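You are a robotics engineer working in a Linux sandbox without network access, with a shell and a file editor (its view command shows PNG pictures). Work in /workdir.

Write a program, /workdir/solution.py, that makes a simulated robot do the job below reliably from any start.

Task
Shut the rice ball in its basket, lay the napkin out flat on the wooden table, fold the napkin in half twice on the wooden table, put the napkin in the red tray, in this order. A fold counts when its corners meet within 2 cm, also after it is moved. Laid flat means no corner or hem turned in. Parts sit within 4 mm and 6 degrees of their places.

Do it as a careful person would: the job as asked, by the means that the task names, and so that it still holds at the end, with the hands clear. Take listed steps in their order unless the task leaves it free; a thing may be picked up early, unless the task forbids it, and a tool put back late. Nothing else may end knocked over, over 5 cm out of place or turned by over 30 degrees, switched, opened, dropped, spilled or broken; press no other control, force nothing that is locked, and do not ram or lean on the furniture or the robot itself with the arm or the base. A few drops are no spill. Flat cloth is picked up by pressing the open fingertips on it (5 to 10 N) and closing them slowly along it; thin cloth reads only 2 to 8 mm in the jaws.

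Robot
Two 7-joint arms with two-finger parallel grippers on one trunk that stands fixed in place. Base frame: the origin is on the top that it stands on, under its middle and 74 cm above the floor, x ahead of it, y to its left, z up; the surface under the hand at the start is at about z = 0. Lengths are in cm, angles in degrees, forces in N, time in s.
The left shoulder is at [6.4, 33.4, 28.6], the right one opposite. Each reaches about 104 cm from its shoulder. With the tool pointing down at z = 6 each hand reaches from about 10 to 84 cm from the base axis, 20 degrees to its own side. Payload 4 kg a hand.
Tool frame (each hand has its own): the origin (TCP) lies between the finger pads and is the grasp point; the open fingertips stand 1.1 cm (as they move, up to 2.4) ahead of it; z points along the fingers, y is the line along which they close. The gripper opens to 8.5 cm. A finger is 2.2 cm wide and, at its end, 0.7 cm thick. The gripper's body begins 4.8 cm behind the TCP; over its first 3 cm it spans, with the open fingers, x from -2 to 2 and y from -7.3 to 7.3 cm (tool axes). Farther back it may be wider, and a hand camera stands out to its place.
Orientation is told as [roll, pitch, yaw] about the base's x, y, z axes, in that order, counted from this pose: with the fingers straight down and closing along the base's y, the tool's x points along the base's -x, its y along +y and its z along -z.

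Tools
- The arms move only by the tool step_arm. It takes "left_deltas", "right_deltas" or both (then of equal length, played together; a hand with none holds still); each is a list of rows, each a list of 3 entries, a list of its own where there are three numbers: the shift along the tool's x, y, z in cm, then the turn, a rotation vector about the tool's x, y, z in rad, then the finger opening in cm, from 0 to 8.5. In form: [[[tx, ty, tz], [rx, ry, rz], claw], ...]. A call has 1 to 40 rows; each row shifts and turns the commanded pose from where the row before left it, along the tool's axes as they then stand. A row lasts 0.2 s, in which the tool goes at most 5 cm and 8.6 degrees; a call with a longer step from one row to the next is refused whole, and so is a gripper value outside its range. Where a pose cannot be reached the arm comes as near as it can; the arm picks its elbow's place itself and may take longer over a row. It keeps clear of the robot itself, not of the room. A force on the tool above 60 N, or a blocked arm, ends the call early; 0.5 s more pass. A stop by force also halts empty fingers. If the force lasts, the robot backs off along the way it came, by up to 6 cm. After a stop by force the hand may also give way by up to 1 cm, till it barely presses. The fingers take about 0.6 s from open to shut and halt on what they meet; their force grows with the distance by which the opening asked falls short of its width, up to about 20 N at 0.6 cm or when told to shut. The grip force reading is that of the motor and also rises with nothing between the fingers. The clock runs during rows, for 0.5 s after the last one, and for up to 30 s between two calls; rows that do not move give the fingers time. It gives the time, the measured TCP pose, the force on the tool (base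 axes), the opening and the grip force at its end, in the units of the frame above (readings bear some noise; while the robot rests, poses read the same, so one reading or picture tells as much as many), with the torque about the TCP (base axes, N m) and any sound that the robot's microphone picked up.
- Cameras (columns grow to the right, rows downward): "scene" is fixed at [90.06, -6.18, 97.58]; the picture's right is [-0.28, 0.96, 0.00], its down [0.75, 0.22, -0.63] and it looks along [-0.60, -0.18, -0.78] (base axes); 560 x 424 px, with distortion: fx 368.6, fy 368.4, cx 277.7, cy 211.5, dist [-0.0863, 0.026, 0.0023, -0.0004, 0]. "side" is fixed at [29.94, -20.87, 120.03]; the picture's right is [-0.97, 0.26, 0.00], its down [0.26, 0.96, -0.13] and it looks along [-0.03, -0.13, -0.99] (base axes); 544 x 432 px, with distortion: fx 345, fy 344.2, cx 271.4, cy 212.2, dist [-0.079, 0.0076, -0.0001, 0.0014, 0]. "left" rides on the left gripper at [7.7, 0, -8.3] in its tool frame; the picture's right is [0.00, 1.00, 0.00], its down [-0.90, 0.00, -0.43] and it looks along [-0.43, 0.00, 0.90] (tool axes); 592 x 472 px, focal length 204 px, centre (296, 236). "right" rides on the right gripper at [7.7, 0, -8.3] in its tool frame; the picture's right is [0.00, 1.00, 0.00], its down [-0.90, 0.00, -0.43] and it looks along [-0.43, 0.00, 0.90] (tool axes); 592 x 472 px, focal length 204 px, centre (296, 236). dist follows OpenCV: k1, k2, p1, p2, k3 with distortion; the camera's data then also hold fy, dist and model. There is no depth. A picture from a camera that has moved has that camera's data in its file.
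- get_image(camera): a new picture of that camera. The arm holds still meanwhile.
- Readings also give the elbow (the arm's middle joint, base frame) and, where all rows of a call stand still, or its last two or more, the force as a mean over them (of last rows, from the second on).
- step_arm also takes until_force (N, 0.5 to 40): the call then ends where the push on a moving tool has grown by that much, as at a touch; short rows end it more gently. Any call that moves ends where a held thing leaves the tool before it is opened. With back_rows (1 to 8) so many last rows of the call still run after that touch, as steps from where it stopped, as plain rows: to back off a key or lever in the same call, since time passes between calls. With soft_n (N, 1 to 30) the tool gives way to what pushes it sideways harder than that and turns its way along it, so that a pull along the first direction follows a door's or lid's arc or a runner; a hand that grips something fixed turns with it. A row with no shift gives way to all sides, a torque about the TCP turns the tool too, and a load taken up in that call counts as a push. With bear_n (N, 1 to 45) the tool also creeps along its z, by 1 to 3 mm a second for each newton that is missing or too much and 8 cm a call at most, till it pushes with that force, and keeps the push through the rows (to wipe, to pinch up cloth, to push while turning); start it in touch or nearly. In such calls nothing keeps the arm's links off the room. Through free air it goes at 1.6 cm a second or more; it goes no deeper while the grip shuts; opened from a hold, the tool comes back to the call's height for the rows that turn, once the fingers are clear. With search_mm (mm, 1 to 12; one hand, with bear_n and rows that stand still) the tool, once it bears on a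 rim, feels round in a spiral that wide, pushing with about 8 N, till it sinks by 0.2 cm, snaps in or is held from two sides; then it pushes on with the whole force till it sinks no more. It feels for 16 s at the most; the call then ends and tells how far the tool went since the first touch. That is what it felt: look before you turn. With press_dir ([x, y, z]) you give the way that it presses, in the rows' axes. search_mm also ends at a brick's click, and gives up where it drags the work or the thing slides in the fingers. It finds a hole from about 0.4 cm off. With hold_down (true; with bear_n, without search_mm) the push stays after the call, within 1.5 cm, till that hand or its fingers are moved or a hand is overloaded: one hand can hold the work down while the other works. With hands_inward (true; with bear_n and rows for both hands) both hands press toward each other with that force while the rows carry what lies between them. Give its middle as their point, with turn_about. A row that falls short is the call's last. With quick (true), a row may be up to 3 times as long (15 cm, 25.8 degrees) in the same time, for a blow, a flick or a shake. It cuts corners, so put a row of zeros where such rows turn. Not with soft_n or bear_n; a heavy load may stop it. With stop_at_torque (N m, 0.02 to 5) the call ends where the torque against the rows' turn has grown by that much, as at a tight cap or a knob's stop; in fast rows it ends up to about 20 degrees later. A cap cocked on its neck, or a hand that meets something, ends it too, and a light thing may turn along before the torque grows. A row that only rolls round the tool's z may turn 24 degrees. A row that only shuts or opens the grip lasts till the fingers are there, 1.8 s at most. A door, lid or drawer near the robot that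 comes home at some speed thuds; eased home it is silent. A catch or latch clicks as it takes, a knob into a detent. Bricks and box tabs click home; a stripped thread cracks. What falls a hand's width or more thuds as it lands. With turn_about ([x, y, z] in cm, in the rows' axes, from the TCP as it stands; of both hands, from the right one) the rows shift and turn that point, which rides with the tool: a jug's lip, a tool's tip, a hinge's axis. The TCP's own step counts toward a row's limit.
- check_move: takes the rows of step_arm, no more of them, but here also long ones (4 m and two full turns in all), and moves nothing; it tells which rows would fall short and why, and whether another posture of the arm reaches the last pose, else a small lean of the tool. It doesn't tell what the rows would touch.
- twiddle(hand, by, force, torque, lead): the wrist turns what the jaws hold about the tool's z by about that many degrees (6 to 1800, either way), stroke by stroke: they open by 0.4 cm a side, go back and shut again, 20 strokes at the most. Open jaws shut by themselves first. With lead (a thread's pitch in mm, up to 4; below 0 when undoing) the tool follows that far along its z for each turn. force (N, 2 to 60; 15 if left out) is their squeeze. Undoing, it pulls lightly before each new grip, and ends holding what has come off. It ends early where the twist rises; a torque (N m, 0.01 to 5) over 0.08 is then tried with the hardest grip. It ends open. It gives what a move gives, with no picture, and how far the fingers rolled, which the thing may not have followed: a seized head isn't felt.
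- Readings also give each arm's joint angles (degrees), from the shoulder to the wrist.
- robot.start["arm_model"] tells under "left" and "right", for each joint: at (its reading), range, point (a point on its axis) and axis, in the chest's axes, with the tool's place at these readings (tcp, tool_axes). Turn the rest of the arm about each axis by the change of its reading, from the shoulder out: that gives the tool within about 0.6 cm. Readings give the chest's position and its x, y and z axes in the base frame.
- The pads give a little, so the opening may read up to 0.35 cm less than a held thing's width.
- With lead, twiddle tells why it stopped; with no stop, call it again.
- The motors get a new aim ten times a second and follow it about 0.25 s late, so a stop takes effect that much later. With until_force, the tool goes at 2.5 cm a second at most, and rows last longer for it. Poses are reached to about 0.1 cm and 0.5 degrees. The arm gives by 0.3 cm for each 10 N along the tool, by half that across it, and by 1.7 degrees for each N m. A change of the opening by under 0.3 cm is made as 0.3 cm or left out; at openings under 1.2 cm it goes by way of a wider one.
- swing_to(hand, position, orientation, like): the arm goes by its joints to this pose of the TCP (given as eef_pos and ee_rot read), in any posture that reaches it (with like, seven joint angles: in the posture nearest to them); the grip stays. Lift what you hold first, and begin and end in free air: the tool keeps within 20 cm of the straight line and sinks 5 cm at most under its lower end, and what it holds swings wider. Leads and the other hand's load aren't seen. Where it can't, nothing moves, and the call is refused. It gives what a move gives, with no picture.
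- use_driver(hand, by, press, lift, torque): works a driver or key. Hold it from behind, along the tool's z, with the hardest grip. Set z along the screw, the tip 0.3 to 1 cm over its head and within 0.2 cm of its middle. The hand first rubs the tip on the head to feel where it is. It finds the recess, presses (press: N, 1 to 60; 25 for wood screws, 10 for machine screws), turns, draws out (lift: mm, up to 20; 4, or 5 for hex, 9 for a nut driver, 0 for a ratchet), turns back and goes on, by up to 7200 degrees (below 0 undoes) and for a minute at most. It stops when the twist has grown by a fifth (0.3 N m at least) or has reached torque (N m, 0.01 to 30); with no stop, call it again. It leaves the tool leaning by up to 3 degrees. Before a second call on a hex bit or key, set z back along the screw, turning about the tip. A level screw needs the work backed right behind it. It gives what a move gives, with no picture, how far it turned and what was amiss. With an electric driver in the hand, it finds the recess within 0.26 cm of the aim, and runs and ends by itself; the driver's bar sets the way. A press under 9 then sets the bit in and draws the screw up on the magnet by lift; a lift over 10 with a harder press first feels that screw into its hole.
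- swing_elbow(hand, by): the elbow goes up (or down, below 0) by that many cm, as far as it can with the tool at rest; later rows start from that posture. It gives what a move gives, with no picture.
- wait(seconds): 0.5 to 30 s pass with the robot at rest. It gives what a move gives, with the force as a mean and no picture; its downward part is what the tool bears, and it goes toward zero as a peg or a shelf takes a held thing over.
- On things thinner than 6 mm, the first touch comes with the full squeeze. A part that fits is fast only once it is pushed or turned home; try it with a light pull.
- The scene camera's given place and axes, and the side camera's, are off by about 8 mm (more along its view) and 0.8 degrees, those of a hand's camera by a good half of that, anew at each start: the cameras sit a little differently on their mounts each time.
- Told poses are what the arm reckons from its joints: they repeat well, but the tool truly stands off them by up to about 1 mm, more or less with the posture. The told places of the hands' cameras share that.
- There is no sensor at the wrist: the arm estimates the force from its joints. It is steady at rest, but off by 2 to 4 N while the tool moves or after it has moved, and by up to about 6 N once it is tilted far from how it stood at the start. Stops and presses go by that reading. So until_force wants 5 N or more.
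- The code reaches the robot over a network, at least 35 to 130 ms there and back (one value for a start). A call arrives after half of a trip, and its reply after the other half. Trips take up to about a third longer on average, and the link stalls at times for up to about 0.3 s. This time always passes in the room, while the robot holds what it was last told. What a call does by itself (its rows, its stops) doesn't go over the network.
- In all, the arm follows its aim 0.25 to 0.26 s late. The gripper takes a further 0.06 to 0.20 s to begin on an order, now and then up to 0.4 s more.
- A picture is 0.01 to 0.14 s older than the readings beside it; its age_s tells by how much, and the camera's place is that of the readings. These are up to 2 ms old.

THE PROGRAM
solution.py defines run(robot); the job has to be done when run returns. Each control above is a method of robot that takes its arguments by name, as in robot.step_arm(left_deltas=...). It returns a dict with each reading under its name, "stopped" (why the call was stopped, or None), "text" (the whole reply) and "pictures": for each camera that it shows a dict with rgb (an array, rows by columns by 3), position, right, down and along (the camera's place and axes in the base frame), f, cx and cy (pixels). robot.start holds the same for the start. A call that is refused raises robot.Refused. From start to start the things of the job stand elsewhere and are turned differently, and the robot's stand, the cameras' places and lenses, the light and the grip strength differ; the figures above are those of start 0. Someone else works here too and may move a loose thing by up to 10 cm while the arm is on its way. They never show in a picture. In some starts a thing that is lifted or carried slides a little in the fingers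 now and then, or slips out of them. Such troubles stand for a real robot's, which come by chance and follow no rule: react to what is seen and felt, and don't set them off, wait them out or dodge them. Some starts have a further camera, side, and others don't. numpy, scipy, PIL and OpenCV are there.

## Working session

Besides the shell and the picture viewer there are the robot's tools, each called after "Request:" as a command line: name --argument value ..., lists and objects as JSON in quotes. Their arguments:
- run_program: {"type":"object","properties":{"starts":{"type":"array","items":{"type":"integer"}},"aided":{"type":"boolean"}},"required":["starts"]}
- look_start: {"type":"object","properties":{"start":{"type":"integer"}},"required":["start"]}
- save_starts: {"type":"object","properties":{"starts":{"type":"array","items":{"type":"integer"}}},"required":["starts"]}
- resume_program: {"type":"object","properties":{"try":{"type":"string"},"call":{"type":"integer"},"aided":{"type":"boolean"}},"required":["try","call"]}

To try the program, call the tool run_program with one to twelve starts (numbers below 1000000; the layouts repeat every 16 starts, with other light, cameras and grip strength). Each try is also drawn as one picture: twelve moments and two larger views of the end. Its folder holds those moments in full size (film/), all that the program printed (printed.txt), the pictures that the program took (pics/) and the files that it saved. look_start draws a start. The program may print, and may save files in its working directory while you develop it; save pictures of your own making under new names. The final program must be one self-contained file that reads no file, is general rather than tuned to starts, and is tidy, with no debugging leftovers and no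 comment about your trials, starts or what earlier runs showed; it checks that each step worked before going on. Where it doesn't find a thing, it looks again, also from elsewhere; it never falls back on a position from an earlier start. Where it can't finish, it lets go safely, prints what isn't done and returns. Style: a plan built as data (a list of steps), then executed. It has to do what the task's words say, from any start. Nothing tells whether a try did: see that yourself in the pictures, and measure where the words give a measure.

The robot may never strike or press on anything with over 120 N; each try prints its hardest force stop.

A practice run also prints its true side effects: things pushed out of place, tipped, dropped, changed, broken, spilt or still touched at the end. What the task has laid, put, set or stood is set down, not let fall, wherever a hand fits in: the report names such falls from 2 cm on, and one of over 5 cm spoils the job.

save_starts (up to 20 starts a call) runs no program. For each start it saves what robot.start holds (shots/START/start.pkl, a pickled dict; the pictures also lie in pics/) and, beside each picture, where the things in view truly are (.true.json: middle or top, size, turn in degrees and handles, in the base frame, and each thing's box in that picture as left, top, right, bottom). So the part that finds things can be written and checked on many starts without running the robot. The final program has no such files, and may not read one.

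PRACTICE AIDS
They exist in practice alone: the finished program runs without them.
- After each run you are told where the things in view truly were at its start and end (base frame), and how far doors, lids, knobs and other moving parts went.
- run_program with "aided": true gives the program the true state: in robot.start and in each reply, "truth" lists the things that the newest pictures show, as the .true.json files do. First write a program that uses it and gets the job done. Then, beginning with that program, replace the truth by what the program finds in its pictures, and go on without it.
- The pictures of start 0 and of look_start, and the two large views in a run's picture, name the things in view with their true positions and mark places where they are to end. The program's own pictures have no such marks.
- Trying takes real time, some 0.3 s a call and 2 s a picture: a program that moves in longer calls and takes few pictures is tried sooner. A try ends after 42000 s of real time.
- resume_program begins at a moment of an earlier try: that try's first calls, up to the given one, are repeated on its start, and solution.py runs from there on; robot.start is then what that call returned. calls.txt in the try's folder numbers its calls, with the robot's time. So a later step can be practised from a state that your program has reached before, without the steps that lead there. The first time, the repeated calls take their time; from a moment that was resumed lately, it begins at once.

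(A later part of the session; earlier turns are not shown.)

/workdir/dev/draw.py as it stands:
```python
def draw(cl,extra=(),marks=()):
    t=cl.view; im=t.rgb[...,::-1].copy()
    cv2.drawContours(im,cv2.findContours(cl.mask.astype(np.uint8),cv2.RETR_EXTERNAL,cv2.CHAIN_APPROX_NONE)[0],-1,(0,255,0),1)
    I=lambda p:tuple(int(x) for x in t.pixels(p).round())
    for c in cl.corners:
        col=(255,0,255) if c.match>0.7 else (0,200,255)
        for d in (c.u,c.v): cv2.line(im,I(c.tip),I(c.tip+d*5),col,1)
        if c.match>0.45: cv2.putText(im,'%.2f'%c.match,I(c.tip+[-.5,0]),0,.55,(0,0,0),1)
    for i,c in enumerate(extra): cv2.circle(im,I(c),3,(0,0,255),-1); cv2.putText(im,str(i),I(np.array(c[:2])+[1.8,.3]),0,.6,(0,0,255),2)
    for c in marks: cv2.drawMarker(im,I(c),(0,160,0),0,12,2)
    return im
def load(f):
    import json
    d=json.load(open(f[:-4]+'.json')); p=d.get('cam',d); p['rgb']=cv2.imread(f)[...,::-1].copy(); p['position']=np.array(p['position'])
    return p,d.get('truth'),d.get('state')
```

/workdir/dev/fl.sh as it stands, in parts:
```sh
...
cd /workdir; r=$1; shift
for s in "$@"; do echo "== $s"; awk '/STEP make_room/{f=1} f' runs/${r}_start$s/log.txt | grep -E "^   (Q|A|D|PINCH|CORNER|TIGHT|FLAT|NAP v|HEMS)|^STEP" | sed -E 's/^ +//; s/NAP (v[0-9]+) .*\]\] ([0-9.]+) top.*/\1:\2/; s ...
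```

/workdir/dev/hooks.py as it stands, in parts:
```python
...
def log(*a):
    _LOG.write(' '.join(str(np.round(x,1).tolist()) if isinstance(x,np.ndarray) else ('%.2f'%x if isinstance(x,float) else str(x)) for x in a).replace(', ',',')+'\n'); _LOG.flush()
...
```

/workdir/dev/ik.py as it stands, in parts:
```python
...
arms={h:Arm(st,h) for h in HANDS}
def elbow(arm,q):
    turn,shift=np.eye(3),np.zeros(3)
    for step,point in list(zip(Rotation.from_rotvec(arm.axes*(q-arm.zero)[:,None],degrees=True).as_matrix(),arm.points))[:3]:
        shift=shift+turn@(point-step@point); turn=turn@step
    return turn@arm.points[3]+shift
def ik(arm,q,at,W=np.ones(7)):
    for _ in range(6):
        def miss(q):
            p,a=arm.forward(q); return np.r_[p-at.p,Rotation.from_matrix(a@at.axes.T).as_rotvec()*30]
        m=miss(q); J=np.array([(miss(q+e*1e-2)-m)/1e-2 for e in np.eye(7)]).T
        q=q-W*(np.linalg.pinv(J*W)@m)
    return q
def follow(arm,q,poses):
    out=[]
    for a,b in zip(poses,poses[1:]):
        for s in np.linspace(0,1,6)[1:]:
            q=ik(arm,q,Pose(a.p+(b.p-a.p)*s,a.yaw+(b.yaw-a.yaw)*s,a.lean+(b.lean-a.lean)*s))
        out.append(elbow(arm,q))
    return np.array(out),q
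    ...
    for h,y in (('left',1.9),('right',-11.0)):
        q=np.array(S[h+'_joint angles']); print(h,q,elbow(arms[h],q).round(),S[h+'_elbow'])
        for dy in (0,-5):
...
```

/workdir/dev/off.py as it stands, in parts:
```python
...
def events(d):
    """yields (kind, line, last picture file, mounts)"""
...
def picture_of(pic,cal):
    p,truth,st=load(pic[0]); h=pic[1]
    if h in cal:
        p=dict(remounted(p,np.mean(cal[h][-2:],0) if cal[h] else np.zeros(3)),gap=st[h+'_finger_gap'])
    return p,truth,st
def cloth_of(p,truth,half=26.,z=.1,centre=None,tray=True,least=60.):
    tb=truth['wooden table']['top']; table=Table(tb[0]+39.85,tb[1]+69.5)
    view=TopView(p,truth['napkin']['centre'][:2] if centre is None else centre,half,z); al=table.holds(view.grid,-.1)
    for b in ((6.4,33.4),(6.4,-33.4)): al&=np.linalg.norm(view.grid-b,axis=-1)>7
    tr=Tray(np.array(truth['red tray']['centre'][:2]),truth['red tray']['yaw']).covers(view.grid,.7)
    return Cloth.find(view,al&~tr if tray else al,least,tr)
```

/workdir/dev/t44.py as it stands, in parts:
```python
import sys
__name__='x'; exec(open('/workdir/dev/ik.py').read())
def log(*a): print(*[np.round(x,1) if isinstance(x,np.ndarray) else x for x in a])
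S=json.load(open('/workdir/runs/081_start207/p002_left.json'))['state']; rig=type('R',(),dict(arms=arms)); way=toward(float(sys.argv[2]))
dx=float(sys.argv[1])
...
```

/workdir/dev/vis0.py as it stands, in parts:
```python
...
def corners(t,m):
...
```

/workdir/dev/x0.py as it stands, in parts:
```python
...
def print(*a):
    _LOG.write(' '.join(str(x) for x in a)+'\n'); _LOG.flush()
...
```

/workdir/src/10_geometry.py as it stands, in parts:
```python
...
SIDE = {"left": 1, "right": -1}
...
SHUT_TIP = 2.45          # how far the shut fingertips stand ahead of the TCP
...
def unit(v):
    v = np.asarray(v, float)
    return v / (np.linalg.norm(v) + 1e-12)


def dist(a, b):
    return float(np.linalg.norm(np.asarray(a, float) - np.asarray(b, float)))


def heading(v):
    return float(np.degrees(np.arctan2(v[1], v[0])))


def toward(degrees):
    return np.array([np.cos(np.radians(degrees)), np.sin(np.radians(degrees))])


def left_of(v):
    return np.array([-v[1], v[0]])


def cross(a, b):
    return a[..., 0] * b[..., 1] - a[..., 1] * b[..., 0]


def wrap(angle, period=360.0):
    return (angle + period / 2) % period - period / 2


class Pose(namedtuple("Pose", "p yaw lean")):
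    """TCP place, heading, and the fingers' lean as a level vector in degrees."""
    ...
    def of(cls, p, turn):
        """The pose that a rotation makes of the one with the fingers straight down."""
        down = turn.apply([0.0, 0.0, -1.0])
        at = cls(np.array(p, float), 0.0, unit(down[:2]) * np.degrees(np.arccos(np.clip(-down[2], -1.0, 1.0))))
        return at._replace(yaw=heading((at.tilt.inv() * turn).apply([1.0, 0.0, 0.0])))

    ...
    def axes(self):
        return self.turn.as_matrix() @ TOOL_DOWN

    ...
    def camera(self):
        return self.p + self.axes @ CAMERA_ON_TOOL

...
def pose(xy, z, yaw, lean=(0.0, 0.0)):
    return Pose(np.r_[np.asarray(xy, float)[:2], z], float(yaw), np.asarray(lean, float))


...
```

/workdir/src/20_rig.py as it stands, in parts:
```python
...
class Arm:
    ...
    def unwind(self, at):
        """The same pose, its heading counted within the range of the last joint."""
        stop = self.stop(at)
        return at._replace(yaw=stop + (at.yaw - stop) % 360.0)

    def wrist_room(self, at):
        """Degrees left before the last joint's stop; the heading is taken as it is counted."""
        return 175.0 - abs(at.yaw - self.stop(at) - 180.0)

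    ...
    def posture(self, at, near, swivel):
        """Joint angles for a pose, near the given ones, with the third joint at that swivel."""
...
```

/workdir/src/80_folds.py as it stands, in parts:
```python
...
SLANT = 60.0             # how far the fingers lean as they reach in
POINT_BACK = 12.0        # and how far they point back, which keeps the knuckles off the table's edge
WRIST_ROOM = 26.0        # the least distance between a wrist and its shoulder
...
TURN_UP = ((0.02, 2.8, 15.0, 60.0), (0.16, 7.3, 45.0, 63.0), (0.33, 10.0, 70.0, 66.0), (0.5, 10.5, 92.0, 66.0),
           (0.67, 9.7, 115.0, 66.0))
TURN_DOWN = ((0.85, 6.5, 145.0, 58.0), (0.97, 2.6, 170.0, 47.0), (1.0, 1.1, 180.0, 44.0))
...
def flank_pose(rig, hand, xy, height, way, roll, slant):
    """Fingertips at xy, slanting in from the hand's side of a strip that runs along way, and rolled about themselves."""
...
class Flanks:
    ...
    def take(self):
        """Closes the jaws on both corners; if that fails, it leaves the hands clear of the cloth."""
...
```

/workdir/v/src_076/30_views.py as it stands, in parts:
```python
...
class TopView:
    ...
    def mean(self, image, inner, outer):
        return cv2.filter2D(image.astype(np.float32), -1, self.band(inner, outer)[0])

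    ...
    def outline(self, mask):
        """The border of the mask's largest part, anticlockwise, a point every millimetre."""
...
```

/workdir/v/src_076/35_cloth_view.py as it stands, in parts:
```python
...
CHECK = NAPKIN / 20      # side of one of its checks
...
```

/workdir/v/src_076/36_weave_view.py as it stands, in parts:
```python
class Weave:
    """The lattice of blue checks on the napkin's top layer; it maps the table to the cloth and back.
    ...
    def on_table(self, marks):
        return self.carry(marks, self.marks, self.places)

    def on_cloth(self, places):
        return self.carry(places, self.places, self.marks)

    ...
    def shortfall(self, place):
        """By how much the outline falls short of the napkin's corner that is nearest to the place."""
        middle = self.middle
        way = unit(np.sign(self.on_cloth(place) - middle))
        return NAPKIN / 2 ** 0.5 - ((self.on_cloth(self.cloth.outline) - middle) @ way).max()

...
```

View /workdir/v/m.png

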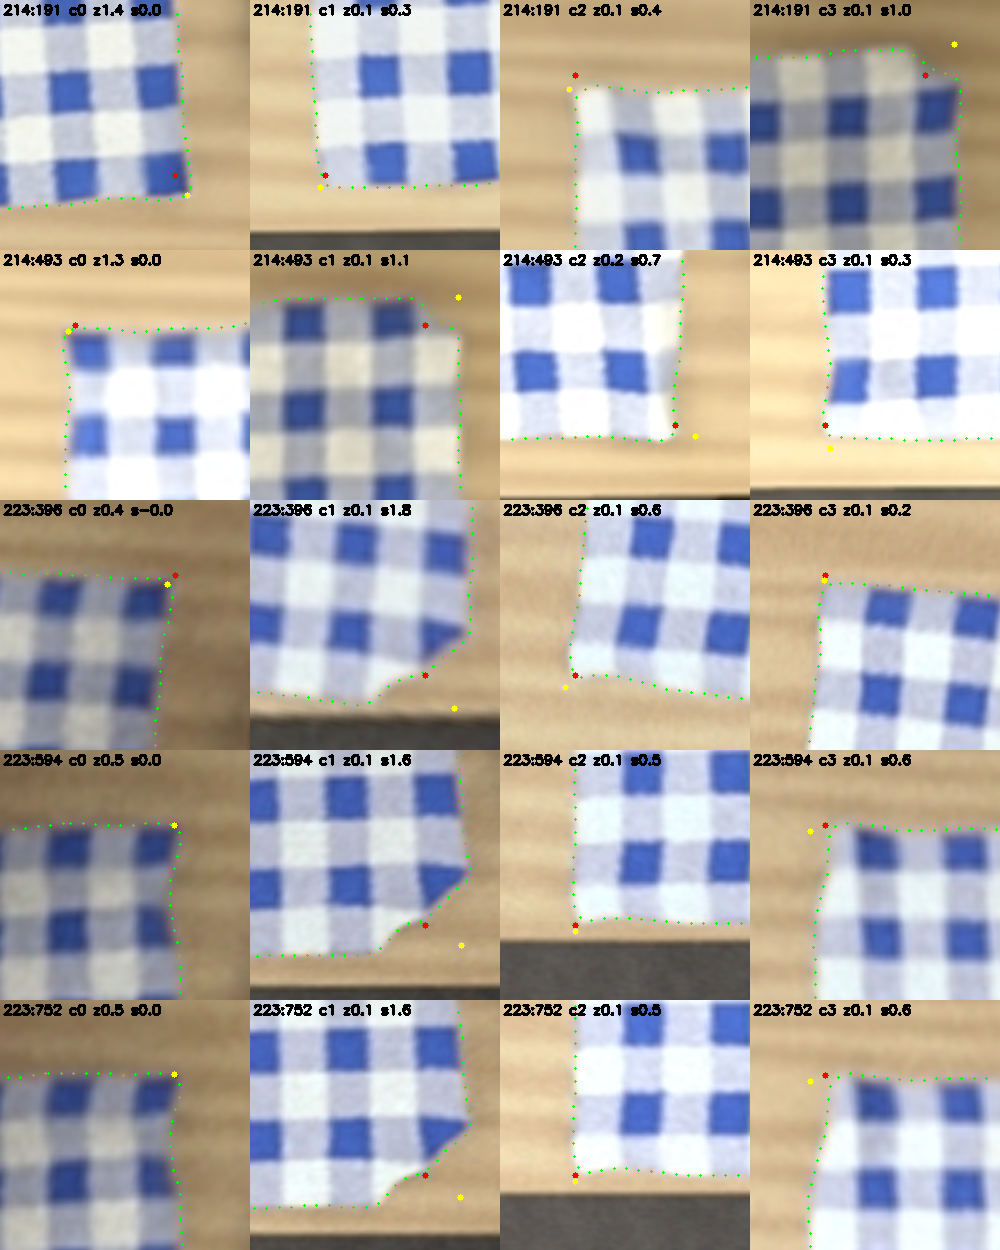

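```bash
cd /workdir; cat > dev/t47.py <<'E'
import sys,re,glob,numpy as np
rows=[];flat=[]
for run in sys.argv[1:]:
  for f in sorted(glob.glob('runs/%s_*/log.txt'%run)):
    n=np.zeros(4,int); pos={}; lastc=None; layer=None; kind=None; zs=None; strip=None
    for l in open(f):
        if l.startswith('#') and ' step' in l:
            hs=re.findall(r' ([LR]) (\[[^\]]*\])',l); cur={h:np.array(eval(p)) for h,p in hs}
        if l.startswith('   NAP pinched'):
            c=np.array(eval(l.split()[2]))
            for p in cur.values(): n+=np.linalg.norm(c[:,:2]-p[:2],axis=1)<3.5
        if l.startswith('   NAP v'): lastc=np.array(eval(l.split()[2]))
        if l.startswith('STEP lay_out True') or l.startswith('STEP choose_top_corner True'):
            d=lastc[:,:2]-lastc[:,:2].mean(0); layer=[int(np.argmax(d@s)) for s in ((-1,-1),(-1,1),(1,1),(1,-1))]; zs=lastc[:,2]; nn=n.copy(); first=True
        if l.startswith('   ST free') and layer and first:
            first=False; c=np.array([[float(x) for x in m] for m in re.findall(r'\((\S+) (\S+)\|(\S+)\)',l)]); sp=float(l.split()[2].split('/')[0])
            if sp>10: continue
            dev=[np.linalg.norm(c[i]-np.median(c,0)) for i in layer]
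            rows.append((f[5:8]+f[14:17],sp,[(i,nn[i],zs[i],d) for i,d in zip(layer,dev)]))
for r in rows:
    if r[1]>1.8: print(r[0],'%.1f'%r[1],' | '.join('c%d n%d z%.1f %s%.1f'%(i,n,z,'*' if d>1.25 else ' ',d) for i,n,z,d in r[2]))
print(len(rows))
for k in range(4):
    for name,sel in (('virgin',lambda i,n:n==0),('even sq',lambda i,n:n>0 and i%2==0),('odd sq',lambda i,n:n>0 and i%2)):
        d=np.array([r[2][k][3] for r in rows if sel(*r[2][k][:2])]); z=np.array([r[2][k][2] for r in rows if sel(*r[2][k][:2])])
        if len(d): print('layer',k+1,name,len(d),'dev %.2f'%d.mean(),'>1.25:',(d>1.25).sum(),'z %.2f'%z.mean())
E
python3 dev/t47.py 071 072 075 076 085
```

```text
071161 1.9 c0 n5 z0.7  0.7 | c3 n3 z1.4  0.4 | c2 n4 z1.2 *1.5 | c1 n5 z0.1  0.4
071162 1.9 c3 n1 z0.1  0.5 | c0 n2 z2.0  1.0 | c1 n2 z0.1  0.5 | c2 n1 z0.3  1.0
071164 2.5 c0 n1 z1.4  0.2 | c1 n2 z0.1  0.6 | c2 n1 z0.3  0.2 | c3 n0 z0.1 *1.9
072174 2.4 c0 n1 z0.1  0.6 | c3 n2 z1.2  0.3 | c2 n2 z0.1  0.9 | c1 n1 z0.1 *2.1
072178 2.5 c2 n3 z0.1  0.1 | c3 n3 z1.6  0.4 | c0 n2 z0.9  0.9 | c1 n2 z0.8 *1.9
072180 3.1 c3 n0 z0.4  1.2 | c0 n0 z0.8  0.6 | c1 n1 z0.1  0.7 | c2 n1 z1.8 *2.4
072182 4.5 c0 n1 z2.0 *2.0 | c1 n2 z0.4 *2.1 | c2 n1 z0.6 *2.0 | c3 n0 z0.1 *2.4
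075187 1.9 c3 n1 z0.1  0.8 | c0 n1 z1.2  1.0 | c1 n1 z0.1  0.5 | c2 n1 z0.5  0.9
075188 2.1 c0 n1 z1.7  1.0 | c1 n1 z1.4  0.4 | c2 n0 z0.6  0.4 | c3 n0 z0.3  1.1
075190 3.2 c3 n3 z1.5  0.5 | c2 n2 z0.1  0.7 | c1 n0 z0.1 *2.5 | c0 n7 z0.1  0.4
075191 2.3 c3 n3 z1.7  0.8 | c2 n1 z0.5  1.1 | c1 n0 z0.1 *1.4 | c0 n1 z0.1  1.0
075191 1.9 c0 n3 z1.0 *1.4 | c1 n2 z1.3  0.8 | c2 n3 z0.2  0.9 | c3 n6 z0.1  0.2
075194 2.1 c1 n2 z0.1  0.5 | c2 n1 z0.8  0.3 | c3 n1 z0.5  0.5 | c0 n2 z1.5 *1.7
076203 2.0 c3 n0 z0.7  0.8 | c0 n0 z1.0  0.3 | c1 n1 z0.1  0.7 | c2 n1 z1.2 *1.5
076204 2.6 c0 n5 z0.6 *1.8 | c3 n3 z1.2  0.8 | c2 n2 z0.1  0.8 | c1 n3 z0.2 *1.3
076204 2.1 c2 n3 z2.0  0.8 | c3 n4 z0.1  0.5 | c0 n5 z0.1 *1.5 | c1 n3 z1.1  0.9
085215 3.8 c3 n0 z1.5 *3.6 | c0 n0 z0.5  0.2 | c1 n1 z0.1  0.3 | c2 n1 z0.1  0.4
085216 3.5 c0 n1 z0.1  0.5 | c1 n1 z0.8  0.2 | c2 n0 z0.1  0.8 | c3 n0 z1.3 *2.9
085216 2.3 c2 n1 z0.7  0.7 | c3 n1 z1.5  0.3 | c0 n2 z1.0  0.1 | c1 n1 z1.1 *1.9
085216 3.5 c0 n6 z1.4  0.6 | c1 n3 z0.7  0.2 | c2 n2 z0.9  0.3 | c3 n3 z1.2 *3.3
085218 2.7 c3 n0 z0.1  0.9 | c2 n0 z0.1 *1.4 | c1 n1 z0.1  0.9 | c0 n1 z0.7 *1.3
085219 2.2 c0 n1 z1.5  0.5 | c1 n1 z0.1  0.7 | c2 n1 z0.1 *1.4 | c3 n0 z0.2 *1.8
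085219 3.1 c0 n4 z0.4 *2.1 | c3 n2 z1.1  0.5 | c2 n3 z0.4  1.1 | c1 n2 z0.1  1.2
085220 2.2 c3 n1 z0.1  0.7 | c0 n2 z1.0  0.5 | c1 n2 z0.1  0.4 | c2 n1 z0.9 *1.5
085223 3.1 c1 n2 z0.8  0.5 | c0 n1 z0.8  0.8 | c3 n1 z0.7  0.6 | c2 n0 z0.3 *2.5
085225 2.6 c0 n4 z0.1  0.3 | c3 n6 z0.1 *2.3 | c2 n5 z1.0  0.2 | c1 n4 z0.1  0.7
63
layer 1 virgin 15 dev 0.78 >1.25: 1 z 0.44
layer 1 even sq 31 dev 0.72 >1.25: 4 z 0.92
layer 1 odd sq 17 dev 0.56 >1.25: 0 z 0.59
layer 2 virgin 15 dev 0.59 >1.25: 1 z 0.69
layer 2 even sq 17 dev 0.54 >1.25: 0 z 0.93
layer 2 odd sq 31 dev 0.55 >1.25: 2 z 0.63
layer 3 virgin 15 dev 0.65 >1.25: 2 z 0.20
layer 3 even sq 20 dev 0.77 >1.25: 4 z 0.50
layer 3 odd sq 28 dev 0.45 >1.25: 0 z 0.33
layer 4 virgin 18 dev 1.10 >1.25: 5 z 0.25
layer 4 even sq 27 dev 0.87 >1.25: 6 z 0.53
layer 4 odd sq 18 dev 1.02 >1.25: 5 z 0.33
```

```bash
cd /workdir; cat > dev/t48.py <<'E'
import sys,re,glob,numpy as np
def st(l): return np.array([[float(x) for x in m] for m in re.findall(r'\((\S+) (\S+)\|(\S+)\)',l)])
R=[]
for run in sys.argv[1:]:
  for f in sorted(glob.glob('runs/%s_*/log.txt'%run)):
    r=None
    for l in open(f):
        if l.startswith('   NAP v'): lastc=np.array(eval(l.split()[2]))
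        if l.startswith('STEP lay_out True') or l.startswith('STEP choose_top_corner True'):
            d=lastc[:,:2]-lastc[:,:2].mean(0); L=[int(np.argmax(d@s)) for s in ((-1,-1),(-1,1),(1,1),(1,-1))]; r=dict(n=f[6:8]+f[14:17],L=L,z=lastc[L,2])
        m=re.match(r'   ST (strip|slid|free)',l)
        if m and r is not None and m[1] not in r:
            r[m[1]]=st(l)[L]
            if m[1]=='strip': R.append(r)
f=lambda v:'(%.1f %.1f|%.1f)'%tuple(v)
if __name__=='__main__':
  for low,up,name in ((3,2,'front'),(0,1,'rear')):
    print(name); good=[]
    for r in sorted(R,key=lambda r:r['z'][low]):
        if 'free' not in r: continue
        s=r['strip']; c=r['free']; dev=c[low]-np.median(c,0); off=s[low]-s[up]
        if np.linalg.norm(dev)>1.25 or off[1]<-1.2: print(' ',r['n'],'c%d z%.1f (other z%.1f)'%(r['L'][low],r['z'][low],r['z'][up]),'strip',f(np.r_[off[:2],s[low,2]]),'slid',f(np.r_[(r['slid'][low]-r['slid'][up])[:2],r['slid'][low,2]]),'end',f(dev))
        else: good.append(r['z'][low])
    print('  good z',' '.join('%.1f'%z for z in good))
E
python3 dev/t48.py 071 072 075 076 085; grep -n -A12 "STEP lay_out True t=2" runs/085_start216/log.txt | cut -c1-170 | head -16;  grep -E "stopped|leant" runs/085_start216/log.txt | grep -v "until_force\|has grown\|touch" | cut -c1-330 | head -5
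```

```text
front
  71164 c3 z0.1 (other z0.3) strip (-1.4 -1.6|0.6) slid (-1.2 -1.5|0.2) end (0.9 -1.7|0.2)
  72174 c1 z0.1 (other z0.1) strip (-1.8 -1.8|0.2) slid (-1.7 -1.6|0.1) end (1.7 -1.2|0.0)
  72182 c3 z0.1 (other z0.6) strip (0.2 -0.2|0.2) slid (-0.7 -0.1|-2.1) end (-2.2 -0.9|0.3)
  72182 c3 z0.1 (other z0.2) strip (-0.3 -1.3|1.6) slid (-0.4 -1.1|0.8) end (-0.1 0.0|0.6)
  76204 c1 z0.2 (other z0.1) strip (1.1 0.0|0.6) slid (0.8 0.2|-2.1) end (0.8 -1.0|0.1)
  85219 c3 z0.2 (other z0.1) strip (0.6 -0.6|0.1) slid (-0.4 -0.5|-2.7) end (0.9 0.1|1.6)
  85223 c2 z0.3 (other z0.7) strip (-0.1 -2.8|0.1) slid (-0.5 -2.9|-1.4) end (-0.1 -1.7|1.9)
  71169 c0 z0.6 (other z0.1) strip (-0.5 -0.2|0.1) slid (-0.4 -0.2|-1.2) end (-0.5 -0.8|0.9)
  85218 c0 z0.7 (other z0.1) strip (-0.4 -0.0|0.1) slid (-0.3 0.2|-0.7) end (-0.6 -1.0|0.5)
  72178 c1 z0.8 (other z0.9) strip (0.4 0.1|0.1) slid (-1.3 0.1|-2.3) end (0.8 -1.4|1.1)
  85220 c2 z0.9 (other z0.1) strip (0.2 -0.3|0.1) slid (-0.6 -0.4|-1.9) end (1.1 -0.6|0.8)
  85216 c1 z1.1 (other z1.0) strip (-1.1 -1.4|0.1) slid (-1.4 -0.8|-1.1) end (1.0 -1.4|0.8)
  76203 c2 z1.2 (other z0.1) strip (-0.2 -0.2|0.1) slid (-0.5 -0.2|-1.5) end (0.2 0.3|1.5)
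  85216 c3 z1.2 (other z0.9) strip (1.3 -1.0|0.1) slid (-1.9 -1.3|-2.7) end (1.3 -2.8|1.2)
  85216 c3 z1.3 (other z0.1) strip (0.3 -1.4|0.1) slid (-1.5 -1.5|-2.7) end (0.9 -2.5|1.3)
  72172 c2 z1.5 (other z0.1) strip (-0.2 -0.2|0.1) slid (-0.2 -0.4|0.1) end (17.4 -0.2|-0.7)
  75194 c0 z1.5 (other z0.5) strip (-0.1 0.1|0.1) slid (-0.9 0.2|-1.4) end (0.8 -0.5|1.4)
  71167 c3 z1.8 (other z0.3) strip (-0.9 -0.6|0.1) slid (-0.9 -0.5|0.0) end (15.0 -6.5|0.4)
  72180 c2 z1.8 (other z0.1) strip (-0.7 -0.4|0.1) slid (-1.7 -0.4|-1.4) end (1.4 -0.7|1.8)
  75190 c1 z2.5 (other z1.9) strip (-0.9 -1.8|0.1) slid (-2.9 -2.3|0.1) end (12.3 -10.0|0.4)
  good z 0.1 0.1 0.1 0.1 0.1 0.1 0.1 0.1 0.1 0.1 0.1 0.1 0.1 0.1 0.1 0.1 0.1 0.1 0.1 0.1 0.1 0.1 0.1 0.1 0.1 0.1 0.1 0.1 0.1 0.1 0.1 0.2 0.2 0.3 0.3 0.4 0.5 0.5 0.5 0.8 0.8 0.9 0.9 1.0 1.1 1.1
rear
  72172 c3 z0.1 (other z1.2) strip (-0.3 0.4|1.0) slid (-0.3 0.3|1.0) end (-17.7 0.2|0.2)
  85219 c0 z0.4 (other z1.1) strip (-0.7 -1.7|0.3) slid (-1.0 -1.9|0.4) end (-0.8 -1.9|-0.6)
  76204 c0 z0.6 (other z1.2) strip (-0.1 0.7|0.1) slid (-0.3 0.6|0.1) end (-1.2 -0.0|-1.4)
  75191 c0 z1.0 (other z1.3) strip (-1.5 0.6|0.1) slid (-1.5 0.6|0.1) end (-1.3 0.2|-0.5)
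  85215 c3 z1.5 (other z0.5) strip (2.5 -2.8|0.1) slid (2.5 -2.8|0.1) end (2.4 -2.7|0.0)
  72182 c0 z2.0 (other z0.4) strip (0.1 0.1|0.1) slid (0.1 0.0|0.1) end (2.0 0.3|-0.1)
  good z 0.1 0.1 0.1 0.1 0.1 0.1 0.1 0.1 0.1 0.1 0.1 0.1 0.1 0.1 0.1 0.1 0.1 0.1 0.1 0.1 0.1 0.1 0.1 0.1 0.1 0.2 0.2 0.3 0.3 0.4 0.4 0.5 0.6 0.7 0.7 0.7 0.7 0.8 0.9 0.9 1.0 1.1 1.3 1.4 1.4 1.4 1.5 1.5 1.5 1.5 1.6 1.7 1.7 1.8 1.8 1.8 1.9 2.0 2.0 2.1
226:STEP lay_out True t=269 call 151
227-#152 t=272.3 step_ R [53.4,-31.7,13.0] [0,5,-135] g5.96/0 F[0,0,0] el[28,-34,64] j7=50 
228-#153 pic right
229-   NAP v12 [[17.7,-24.6,0.1],[14.6,10.0,0.8],[49.3,13.6,0.1],[52.4,-20.7,1.2]] 0.97 top 1.20
230-   MARK corner (1,-1) hue 0.40 steep 0.42 [[-0.4,0.5,1.2]]
231-#154 t=275.1 step_ L [37.0,27.0,24.0] [0,0,-130] g6.05/0 F[2,0,0] el[10,33,71] j7=-60 R [33.2,-12.8,37.3] [0,3,-90] g5.96/0 F[1,0,0] el[8,-33,71] j7=55 
232-#155 pic right
233-   NAP v13 [[17.7,-24.6,0.1],[14.6,10.0,0.8],[49.3,13.6,0.1],[52.4,-20.7,1.2]] 0.97 top 1.20
234-   SHORT [0.5,0.1,0.5,0.0] 0.27
235-   FLAT? area 1.003 marks 99 spread True 0.97 off [-2.2,1.4]
236-   SHORT [0.5,0.1,0.5,0.0] 0.27
237-#156 t=279.2 step_ L [46.7,8.0,4.9] [0,0,180] g2.05/0 F[2,0,2] el[32,22,60] j7=-40 R [49.1,-16.0,5.0] [0,0,180] g1.96/0 F[0,1,0] el[31,-22,61] j7=-18 
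238-#157 t=280.4 step_ L [46.6,8.2,2.8] [0,0,180] g2.05/0 F[2,2,3] el[33,21,59] j7=-41 R [49.0,-15.9,2.8] [0,0,180] g1.96/0 F[0,0,1] el[32,-22,60] j7=-17 
#58 t=90.7 step_ R [43.2,-48.8,11.2] [0,0,165] g2.16/28 F[0,1,2] el[22,-46,65] j7=-7 !! stopped in row 13 (right hand): the force on the tool changed by as much as was asked; the commanded pose now lies on the row's line,as far along as the tool got
   SEAT 11.23 stopped in row 13 (right hand): the force on the tool changed by as much as was asked; the commanded pose now lies on the row's line,as far along as the tool got
#112 t=195.6 step_ L [61.0,9.6,38.0] [0,0,136] g0.23/9 F[0,-3,0] el[34,22,58] j7=21 R [61.0,-23.5,38.0] [0,0,-135] g0.16/28 F[-1,1,-1] el[32,-34,61] j7=26 !! stopped in row 9 (left hand): the force on the tool changed by as much as was asked; the commanded pose now lies on the row's line,as far along as the tool got
   TIGHT to 33.04 most 33.20 stopped in row 9 (left hand):  [0.23,0.16]
#295 t=569.2 step_ L [20.0,2.5,32.8] [3,0,90] g0.21/28 F[3,-2,-1] el[9,30,71] j7=27 R [20.4,-16.9,32.4] [-1,-3,-166] g0.37/28 F[-2,6,1] el[-1,-37,70] j7=-27 !! stopped in row 11 (right hand): the force on the tool changed by as much as was asked; the commanded pose now lies on the row's line,as far along as the tool got
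```

```bash
cd /workdir
cat > dev/t49.py <<'E'
__name__='x'; exec(open('dev/t48.py').read())
A=[]
for r in R:
    if 'free' not in r: continue
    c=r['free']; s=r['strip']; d=(c[2]+c[3]-c[0]-c[1])/2
    if abs(d).max()>4: continue
    print(r['n'],'top-bot %.1f %.1f'%tuple(d[:2]),' 3-2 %.1f %.1f'%tuple((c[2]-c[1])[:2]),' 1-2 %.1f %.1f'%tuple((c[0]-c[1])[:2]),' 4-3 %.1f %.1f'%tuple((c[3]-c[2])[:2]),'z',c[:,2])
    A.append(np.r_[d[:2],(c[2]-c[1])[:2],(c[0]-c[1])[:2],(c[3]-c[2])[:2]])
print(np.median(A,0).round(2),np.std(A,0).round(2))
E
python3 dev/t49.py 085; python3 dev/t49.py 075 076 | tail -1; grep -E "force above|60 N|blocked|leant" runs/085_start216/log.txt | cut -c1-400 | head -3
```

```text
85215 top-bot -1.3 1.3  3-2 0.0 0.1  1-2 2.4 -2.9  4-3 -0.3 -0.5 z [0.1 0.1 0.2 0.1]
85216 top-bot 0.1 -1.0  3-2 -0.6 0.5  1-2 0.1 0.1  4-3 1.5 -2.9 z [0.1 0.4 0.7 1.9]
85216 top-bot 0.8 -0.7  3-2 0.4 -0.1  1-2 0.2 -0.2  4-3 0.9 -1.5 z [0.1 0.7 0.8 1.5]
85216 top-bot 0.9 -1.2  3-2 0.2 0.1  1-2 -0.2 -0.3  4-3 1.2 -3.0 z [0.1 0.6 0.6 1.8]
85217 top-bot 0.0 -0.2  3-2 0.0 0.2  1-2 -0.2 -0.3  4-3 -0.2 -1.1 z [0.1 0.7 0.9 0.8]
85218 top-bot -1.3 -1.6  3-2 -1.5 -1.6  1-2 -0.3 -0.4  4-3 0.0 -0.4 z [0.1 0.1 0.9 1. ]
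85219 top-bot 1.2 0.8  3-2 1.1 1.4  1-2 0.2 0.0  4-3 0.4 -1.3 z [0.1 0.2 0.3 1.8]
85219 top-bot 1.2 1.8  3-2 0.4 1.4  1-2 -0.6 -1.5  4-3 0.9 -0.7 z [0.3 0.7 1.1 1.1]
85220 top-bot 1.1 -0.5  3-2 0.6 -0.4  1-2 -0.1 -0.3  4-3 0.8 -0.6 z [0.3 0.6 1.2 1.7]
85220 top-bot 0.6 0.0  3-2 0.8 0.0  1-2 0.4 -0.3  4-3 0.1 -0.3 z [0.1 0.1 0.3 0.5]
85221 top-bot 0.5 0.6  3-2 0.7 0.6  1-2 0.0 -0.4  4-3 -0.3 -0.5 z [0.1 0.1 0.7 1.2]
85222 top-bot -0.3 -0.2  3-2 -0.7 -0.2  1-2 -0.4 -0.4  4-3 0.3 -0.5 z [0.2 0.4 0.9 1.2]
85223 top-bot -0.4 -1.6  3-2 -0.6 -1.2  1-2 -0.1 -0.3  4-3 0.3 -1.2 z [0.1 0.3 0.3 2.2]
85224 top-bot -0.6 -0.2  3-2 -0.8 -0.2  1-2 -0.4 -0.2  4-3 0.0 -0.2 z [0.1 0.4 0.6 0.6]
85225 top-bot -0.8 1.0  3-2 -2.0 1.5  1-2 -2.1 1.1  4-3 0.2 0.0 z [0.5 0.2 0.6 1.2]
[ 0.1 -0.2  0.   0.1 -0.1 -0.3  0.3 -0.6] [0.85 1.01 0.85 0.85 0.86 0.83 0.54 0.87]
[ 0.25 -0.2   0.3  -0.1  -0.2  -0.3  -0.1  -0.4 ] [0.77 0.5  0.75 0.75 0.4  0.26 0.49 0.66]
```

```bash
cd /workdir; grep -n "!!" runs/085_start216/log.txt | grep -v "as much as was asked" | grep -iE "stopped" | cut -c1-420 | head -3; n=$(grep -n "!!" runs/085_start216/log.txt | grep -v "as much as was asked" | grep -iE "stopped" | head -1 | cut -d: -f1); sed -n "$((n-7)),$((n-1))p" runs/085_start216/log.txt | cut -c1-200;  echo; awk '/STEP slide_to_edge True/{f=1} f{print} /STEP fold_again/{exit}' runs/085_start218/log.txt | cut -c1-185 | sed 's/!! left_mean.*//'
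```

```text
797:#478 t=961.8 step_ R [49.4,-11.9,14.8] [4,-1,176] g4.99/1 F[-1,-1,2] el[28,-24,63] j7=-37 !! stops so far: 1,the hardest at 72 N / stopped in row 4 (right hand): the force on the tool passed its limit at 72 N (the readings are from after the stop) (hand on the other arm); the commanded pose is now the measured one
   NAP hung [[18.1,-4.6,18.7],[16.8,-4.1,21.1],[19.5,0.2,30.6],[18.3,-2.4,20.5]] 0.11 top 32.20
#474 t=953.0 step_ L [19.4,-1.0,31.9] [-1,-2,88] g0.16/28 F[1,2,0] el[8,26,70] j7=23 R [20.8,-12.8,32.9] [-1,-2,177] g0.32/28 F[0,-1,1] el[1,-36,70] j7=-50 !! stopped in row 3 (left hand): the force o
   TIGHT to 11.98 most 42.00 stopped in row 3 (left hand):  [0.16,0.32]
#475 t=957.0 step_ L [49.6,1.9,3.4] [-1,-1,94] g0.16/28 F[-12,6,-6] el[30,12,57] j7=58 R [52.3,-9.3,4.6] [-1,-1,-177] g0.32/28 F[11,-3,8] el[35,-23,58] j7=-30 
   NAP laid [[38.4,-0.2,0.1],[39.5,-1.0,2.6],[49.5,3.3,2.1],[40.0,0.1,0.2]] 0.21 top 4.30
#476 t=958.8 step_ R [52.3,-9.3,4.5] [-2,-1,-177] g5.04/0 F[10,-3,7] el[35,-23,58] j7=-30 
#477 t=960.4 step_ R [52.0,-10.1,11.3] [2,-2,-179] g4.92/0 F[19,-9,-29] el[32,-24,60] j7=-32 

STEP slide_to_edge True t=315 call 172
#173 t=326.0 swing R [59.2,-23.5,10.2] [60,0,13] g1.99/0 F[2,0,2] el[42,-43,47] j7=-130 
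#174 t=327.3 step_ R [59.3,-23.5,10.3] [60,0,13] g5.98/0 F[2,0,2] el[43,-44,46] j7=-131 
#175 t=334.4 swing L [59.0,2.6,10.2] [-60,0,-11] g1.99/0 F[-2,-1,1] el[43,31,49] j7=-134 
#176 t=335.7 step_ L [59.1,2.6,10.2] [-60,0,-10] g5.98/0 F[0,-1,0] el[43,31,49] j7=-136 
#177 t=337.4 swing L [59.1,2.6,10.2] [-60,0,-10] g5.98/0 F[0,-1,0] el[42,24,48] j7=-131 
#178 t=339.2 swing R [59.4,-23.5,10.3] [60,0,13] g5.98/0 F[2,-1,3] el[44,-38,46] j7=-125 
   ST slid 35.0/35.0 (17.1 0.3|-0.7) (17.4 0.1|-0.8) (-17.2 -0.1|0.1) (-17.6 -0.5|0.1) o0.50 t1.5
   MARK abs [[58.0,-1.9,-0.7],[58.3,-2.1,-0.8],[23.7,-2.3,0.1],[23.3,-2.7,0.1]]
#179 t=346.1 step_ L [58.1,-3.1,-0.1] [-60,0,-11] g5.98/0 F[0,0,1] el[45,21,40] j7=-126 R [58.0,-18.0,-0.0] [60,0,13] g5.98/0 F[1,-1,2] el[46,-35,40] j7=-119 
#180 t=348.0 step_ L [58.3,-2.0,1.3] [-60,0,-11] g1.75/0 F[0,-2,-1] el[44,22,42] j7=-126 R [58.3,-19.1,1.3] [60,0,13] g1.78/0 F[2,1,0] el[46,-36,41] j7=-119 
#181 t=358.8 step_ L [58.4,-2.0,1.3] [-60,0,-11] g0.28/13 F[0,-3,1] el[44,22,42] j7=-126 R [58.3,-18.9,1.7] [61,0,13] g0.21/37 F[2,2,7] el[46,-36,41] j7=-119 
   PINCH [0.28,0.21]
   MARK abs [[58.1,-2.3,1.0],[58.5,-2.0,1.3],[23.7,-2.3,0.1],[23.4,-2.7,0.1]]
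   MARK rel held l c0 [0.2,0.1,-2.0] l c1 [-0.1,0.0,-2.5]
#182 t=363.6 step_ L [35.0,-2.2,10.6] [44,-56,-133] g0.24/12 F[1,-6,0] el[37,19,54] j7=33 R [34.8,-19.5,10.2] [-43,-56,135] g0.21/37 F[2,4,3] el[36,-48,54] j7=30 
#183 pic left
#184 pic right
   GOAL [0.6,2.4] [1.1,3.0]
#185 t=367.9 step_ L [24.9,-3.0,3.0] [45,0,171] g0.28/13 F[1,-13,1] el[28,8,54] j7=92 R [24.6,-19.0,2.9] [-44,0,-163] g0.21/37 F[2,11,1] el[36,-45,56] j7=103 
   ST down 3.3/1.6 (0.5 -0.6|2.7) (0.8 -0.1|3.0) (-0.4 0.5|0.1) (-0.8 0.1|0.1) o0.25 t3.0
   MARK rel down l c0 [-0.2,0.1,-1.9] l c1 [0.0,-0.1,-2.5] l c2 [-1.3,-2.4,-0.8] l c3 [-1.6,-2.1,-0.4]
#186 t=370.9 step_ L [25.0,-2.6,3.4] [43,0,173] g2.03/0 F[0,-1,0] el[26,8,56] j7=90 R [24.8,-19.5,3.4] [-44,0,-163] g1.99/0 F[2,0,1] el[35,-44,57] j7=101 
#187 t=373.9 step_ L [24.9,2.0,13.6] [44,0,167] g2.03/0 F[-1,0,-1] el[20,19,66] j7=72 R [24.6,-23.9,13.6] [-44,0,-171] g1.99/0 F[2,-1,0] el[22,-41,67] j7=79 
   ST free 2.7/2.5 (-0.6 -1.0|1.0) (-0.6 -0.6|0.9) (0.9 1.0|0.1) (0.6 0.6|0.1) o0.26 t1.9
   MARK abs [[22.5,-3.6,1.0],[22.5,-3.2,0.9],[24.0,-1.6,0.1],[23.6,-2.0,0.1]]
STEP fold_again True t=374 call 187
```

```bash
cd /workdir; for r in 076 085; do for d in runs/${r}_*; do echo "${d#runs/} $(grep ^END $d/log.txt) $(stat -c %y $d/p00*_left.json | head -1 | cut -c12-19) $(stat -c %y $d/log.txt | cut -c12-19)"; done; done; nproc
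```

```text
076_start196 END t=494 real 1237.86 10:17:28 10:38:02
076_start197 END t=479 real 1161.61 10:17:31 10:36:50
076_start198 END t=44 real 43.67 10:17:31 10:18:12
076_start199 END t=821 real 2133.98 10:17:29 10:53:00
076_start200 END t=502 real 1236.87 10:17:09 10:37:43
076_start201 END t=789 real 1891.37 10:17:31 10:49:00
076_start202 END t=474 real 1184.27 10:17:32 10:37:13
076_start203 END t=525 real 1211.44 10:17:13 10:37:21
076_start204 END t=1234 real 3616.11 10:17:11 11:17:24
076_start205 END t=641 real 1494.76 10:17:12 10:42:03
076_start206 END t=595 real 1441.51 10:17:11 10:41:09
076_start207 END t=543 real 1326.36 10:17:11 10:39:15
085_start214 END t=1387 real 3789.78 12:49:00 13:52:07
085_start215 END t=518 real 1332.98 12:48:58 13:11:08
085_start216 END t=2000 real 6987.53 12:49:00 14:45:24
085_start217 END t=610 real 1679.56 12:49:00 13:16:56
085_start218 END t=539 real 1406.69 12:48:42 13:12:06
085_start219 END t=1258 real 4014.21 12:48:40 13:55:31
085_start220 END t=1010 real 2523.95 12:48:42 13:30:43
085_start221 END t=751 real 2100.98 12:48:58 13:23:56
085_start222 END t=495 real 1247.38 12:48:40 13:09:24
085_start223 END t=1444 real 3778.90 12:48:42 13:51:37
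085_start224 END t=615 real 1875.81 12:48:42 13:19:55
085_start225 END t=1189 real 3727.87 12:49:01 13:51:06
2
```

```bash
cd /workdir; rm -rf v/src_085; cp -r src v/src_085
cat > dev/t50.py <<'E'
import sys
__name__='x'; exec(open('/workdir/dev/ik.py').read())
def log(*a): pass
rig=type('R',(),dict(arms=arms)); way=np.array([1.,0])
def cp(hand,xy,height,rise,kink,back,guard=True):
    arm, turned = rig.arms[hand], heading(way) - SIDE[hand] * POINT_BACK
    turn = pose(xy, height, turned, toward(turned - SIDE[hand] * 90.0) * SLANT).turn
    for axis, angle in (([*way,0], SIDE[hand] * kink), ([0,0,1.],-SIDE[hand]*back),([*left_of(way),0], -rise)):
        turn = Rotation.from_rotvec(np.array(axis) * angle, degrees=True) * turn
    wf = unit(np.cross(turn.apply([0.0, 0.0, 1.0]), [1.0, 0.0, 0.0]))
    for angle in range(30):
        at = Pose.of(np.r_[xy, height], Rotation.from_rotvec(wf * angle, degrees=True) * turn)
        at = at._replace(p=at.p - at.axes[:, 2] * SHUT_TIP)
        if not guard or dist(arm.elbow(at)[0], arm.shoulder) > WRIST_ROOM: break
    return at,angle
h='right'
for s,z,r,sl in TURN_UP+TURN_DOWN:
    xy=np.array([57.85-33*s,-17]); old=flank_pose(rig,h,xy,z,way,r,sl)
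    fit=least_squares(lambda v:Rotation.from_matrix(cp(h,xy,z,*v,False)[0].axes@old.axes.T).as_rotvec(),[r,-r/3,0]).x
    print(s,z,'old as',fit.round(),'wrist',arms[h].elbow(old)[0].round(),'cam',old.camera.round(1))
NEW=eval(sys.argv[1])
S=json.load(open('/workdir/runs/081_start207/p002_left.json'))['state']
for dx in (0,-5):
  for h,y in (('left',-4),('right',-17)):
    ps=[cp(h,np.array([57.85+dx-33*s,y]),z,*a) for s,z,*a in ((0,0,0,0,0),)+NEW]
    print(dx,h,'eased',[a for _,a in ps]); ps=[arms[h].unwind(p) for p,_ in ps]
    print('  wrist',' '.join(str(arms[h].elbow(p)[0].round().astype(int).tolist()).replace(' ','') for p in ps)); print('  camz',[round(p.camera[2],1) for p in ps],'room',[round(arms[h].wrist_room(p)) for p in ps],'slant',[round(np.linalg.norm(p.lean)) for p in ps])
    q=ik(arms[h],np.array(S[h+'_joint angles']),ps[0]); q=arms[h].posture(ps[0],q,20.)
    e,q1=follow(arms[h],q,ps); print('  elbow',' '.join(str(x.round().astype(int).tolist()).replace(' ','') for x in e),q1.round())
E
python3 dev/t50.py "((0.02,2.8,14,0,4),(0.16,7.3,42,-10,10),(0.33,10,68,-22,12),(0.5,10.5,92,-32,12),(0.67,9.7,117,-42,11),(0.85,6.5,142,-58,5),(0.97,2.8,156,-70,0),(1,1.4,160,-74,0))" | sed 's/np.float64//g'
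```

```text
0.02 2.8 old as [13. -3.  7.] wrist [ 63. -45.  20.] cam [ 52.  -28.6   6.4]
0.16 7.3 old as [ 41. -15.  13.] wrist [ 57. -46.  22.] cam [ 49.  -29.7   7.3]
0.33 10.0 old as [ 65. -24.  13.] wrist [ 49. -47.  24.] cam [ 45.2 -29.9   7.8]
0.5 10.5 old as [ 86. -28.  14.] wrist [ 41. -48.  24.] cam [ 41.5 -30.    7.8]
0.67 9.7 old as [108. -33.  14.] wrist [ 33. -47.  23.] cam [ 37.9 -29.9   7.7]
0.85 6.5 old as [139. -53.  12.] wrist [ 29. -45.  24.] cam [ 35.7 -28.7   8.5]
0.97 2.6 old as [161. -76.  -8.] wrist [ 31. -41.  25.] cam [ 35.1 -24.    9. ]
1.0 1.1 old as [168. -80. -19.] wrist [ 31. -39.  25.] cam [ 34.3 -22.1   8.8]
0 left eased [0, 0, 0, 0, 0, 0, 0, 1, 2]
  wrist [64,24,17] [61,24,21] [53,25,23] [47,27,24] [42,27,23] [36,27,23] [32,25,24] [29,21,24] [28,20,25]
  camz [(5.4), (6.8), (7.5), (7.6), (7.5), (8.2), (8.5), (7.9), (7.6)] room [45, 61, 105, 139, 164, 162, 138, 126, 124] slant [60, 57, 61, 66, 68, 66, 59, 50, 46]
  elbow [42,20,46] [39,21,51] [38,22,53] [37,21,54] [37,19,54] [35,15,54] [31,10,54] [29,8,54] [  48.   53.   23.  143. -116.   68.   80.]
0 right eased [0, 0, 0, 0, 0, 0, 0, 2, 7]
  wrist [64,-45,17] [61,-45,21] [53,-46,23] [47,-48,24] [42,-48,23] [36,-48,23] [32,-46,24] [30,-42,24] [31,-41,24]
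  camz [(5.4), (6.8), (7.5), (7.6), (7.5), (8.2), (8.5), (7.8), (7.0)] room [51, 67, 106, 141, 166, 158, 133, 121, 122] slant [60, 57, 61, 66, 68, 66, 59, 50, 47]
  elbow [44,-35,46] [41,-37,51] [39,-40,53] [38,-43,54] [37,-45,55] [36,-46,55] [37,-45,55] [37,-43,55] [-16.  51.   1. 141. -70.  42.  88.]
-5 left eased [0, 0, 0, 0, 0, 0, 5, 9, 10]
  wrist [59,24,17] [56,24,21] [48,25,23] [42,27,24] [37,27,23] [31,27,23] [30,24,24] [29,21,24] [28,19,24]
  camz [(5.4), (6.8), (7.5), (7.6), (7.5), (8.2), (8.2), (7.1), (6.7)] room [54, 70, 112, 140, 164, 162, 141, 132, 131] slant [60, 57, 61, 66, 68, 66, 59, 51, 47]
  elbow [41,19,48] [38,20,53] [37,20,54] [37,19,54] [36,17,53] [34,13,52] [30,8,53] [28,7,53] [  51.   54.   25.  143. -109.   71.   77.]
-5 right eased [0, 0, 0, 0, 0, 0, 2, 11, 16]
  wrist [59,-45,17] [56,-45,21] [48,-46,23] [42,-48,24] [37,-48,23] [31,-48,23] [29,-45,24] [30,-42,24] [31,-40,23]
  camz [(5.4), (6.8), (7.5), (7.6), (7.5), (8.2), (8.4), (6.9), (5.9)] room [58, 74, 114, 142, 167, 158, 134, 126, 127] slant [60, 57, 61, 66, 68, 66, 59, 52, 49]
  elbow [43,-35,48] [40,-38,53] [38,-41,54] [37,-44,55] [36,-48,54] [36,-48,54] [38,-44,54] [39,-42,54] [-14.  53.   1. 141. -61.  41.  81.]
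```

```bash
cd /workdir; cat > dev/t51.py <<'E'
exec(open('/workdir/dev/off.py').read())
R=[];tiles=[]
for run in sys.argv[1:]:
  for d in sorted(glob.glob('runs/%s_*'%run)):
    for l,pic,cal in events(d):
        if l.startswith('   FLAT?'): last=pic
        if l.startswith('   MARK corner (1,-1)'):
            p,truth,st=picture_of(last,cal); w0=Weave(cloth_of(p,truth)); tip=w0.on_table(w0.middle+(17.5,-17.5)); sin=w0.shortfall(tip)
            p,truth,st=picture_of(pic,cal); c=cloth_of(p,truth,12.,0.1,tip,least=12.); w=Weave(c)
            m=w.on_cloth(tip); m=m+wrap(w0.middle-m,2*CHECK); o=w.on_cloth(c.outline[np.linalg.norm(c.outline-tip,axis=1)<6])-m
            sout=-(o@unit((1,-1))).max()
            k=min(truth['napkin']['own_corners'],key=lambda k:dist(k[:2],tip))
            R.append((k[2],d[6:8]+d[-3:],sin,sout,l.split()[4],l.split()[6]))
for r in sorted(R): print('z%.1f %s in %.2f out %.2f hue %s steep %s'%r)
E
python3 dev/t51.py 076 085 | paste - - 
```

```text
z0.1 76199 in 0.07 out -0.03 hue -0.11 steep 0.01	z0.1 76199 in 0.34 out -0.05 hue -0.01 steep 0.01
z0.1 76202 in 0.22 out 0.19 hue -0.00 steep 0.01	z0.1 76205 in 0.29 out -0.16 hue -0.00 steep 0.02
z0.1 76206 in 0.33 out 0.04 hue 0.02 steep 0.01	z0.1 76207 in 0.27 out 0.30 hue -0.01 steep 0.01
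z0.1 85214 in 0.16 out 0.05 hue 0.01 steep 0.01	z0.1 85215 in 0.30 out 0.01 hue -0.01 steep 0.01
z0.1 85217 in 0.51 out 0.37 hue -0.00 steep 0.02	z0.1 85219 in 0.57 out 0.40 hue -0.00 steep 0.05
z0.1 85224 in 0.11 out 0.04 hue -0.00 steep 0.02	z0.1 85225 in 0.16 out -0.05 hue -0.12 steep 0.01
z0.1 85225 in 0.31 out 0.06 hue 0.00 steep 0.02	z0.1 85225 in 0.90 out 1.54 hue 0.46 steep 0.07
z0.2 76201 in 0.04 out -0.01 hue -0.12 steep 0.01	z0.2 76204 in 0.45 out 0.21 hue 0.04 steep 0.02
z0.2 85219 in 0.19 out 0.39 hue 0.00 steep 0.01	z0.3 76204 in 0.07 out 0.13 hue -0.00 steep 0.02
z0.3 85223 in -0.09 out -0.03 hue 0.02 steep 0.01	z0.4 85221 in 0.15 out 0.04 hue -0.01 steep 0.03
z0.5 76196 in 0.03 out -0.07 hue 0.01 steep 0.05	z0.5 76197 in 0.41 out 0.00 hue 0.02 steep 0.01
z0.7 85218 in 0.02 out 0.11 hue -0.09 steep 0.01	z0.9 85220 in 0.45 out 0.63 hue 0.02 steep 0.30
z0.9 85220 in 0.52 out 0.64 hue 0.01 steep 0.28	z0.9 85222 in 0.05 out 0.26 hue -0.07 steep 0.02
z1.0 76200 in -0.04 out 0.22 hue 0.23 steep 0.06	z1.0 85220 in 0.53 out 0.67 hue 0.02 steep 0.34
z1.0 85220 in 0.54 out 0.62 hue 0.05 steep 0.34	z1.1 76204 in 0.46 out 0.50 hue 0.01 steep 0.12
z1.2 76203 in -0.11 out -0.16 hue 0.01 steep 0.00	z1.2 85216 in 0.54 out 1.00 hue 0.40 steep 0.42
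z1.2 85225 in 0.62 out 0.54 hue 0.07 steep 0.14	z1.3 85216 in 0.45 out 1.15 hue 0.46 steep 0.37
z1.3 85216 in 0.49 out 1.14 hue 0.47 steep 0.36	z1.3 85216 in 0.49 out 1.11 hue 0.49 steep 0.39
z1.5 76206 in 0.25 out 0.85 hue 0.13 steep 0.44	z1.8 76204 in 0.68 out 0.80 hue 0.06 steep 0.27
```

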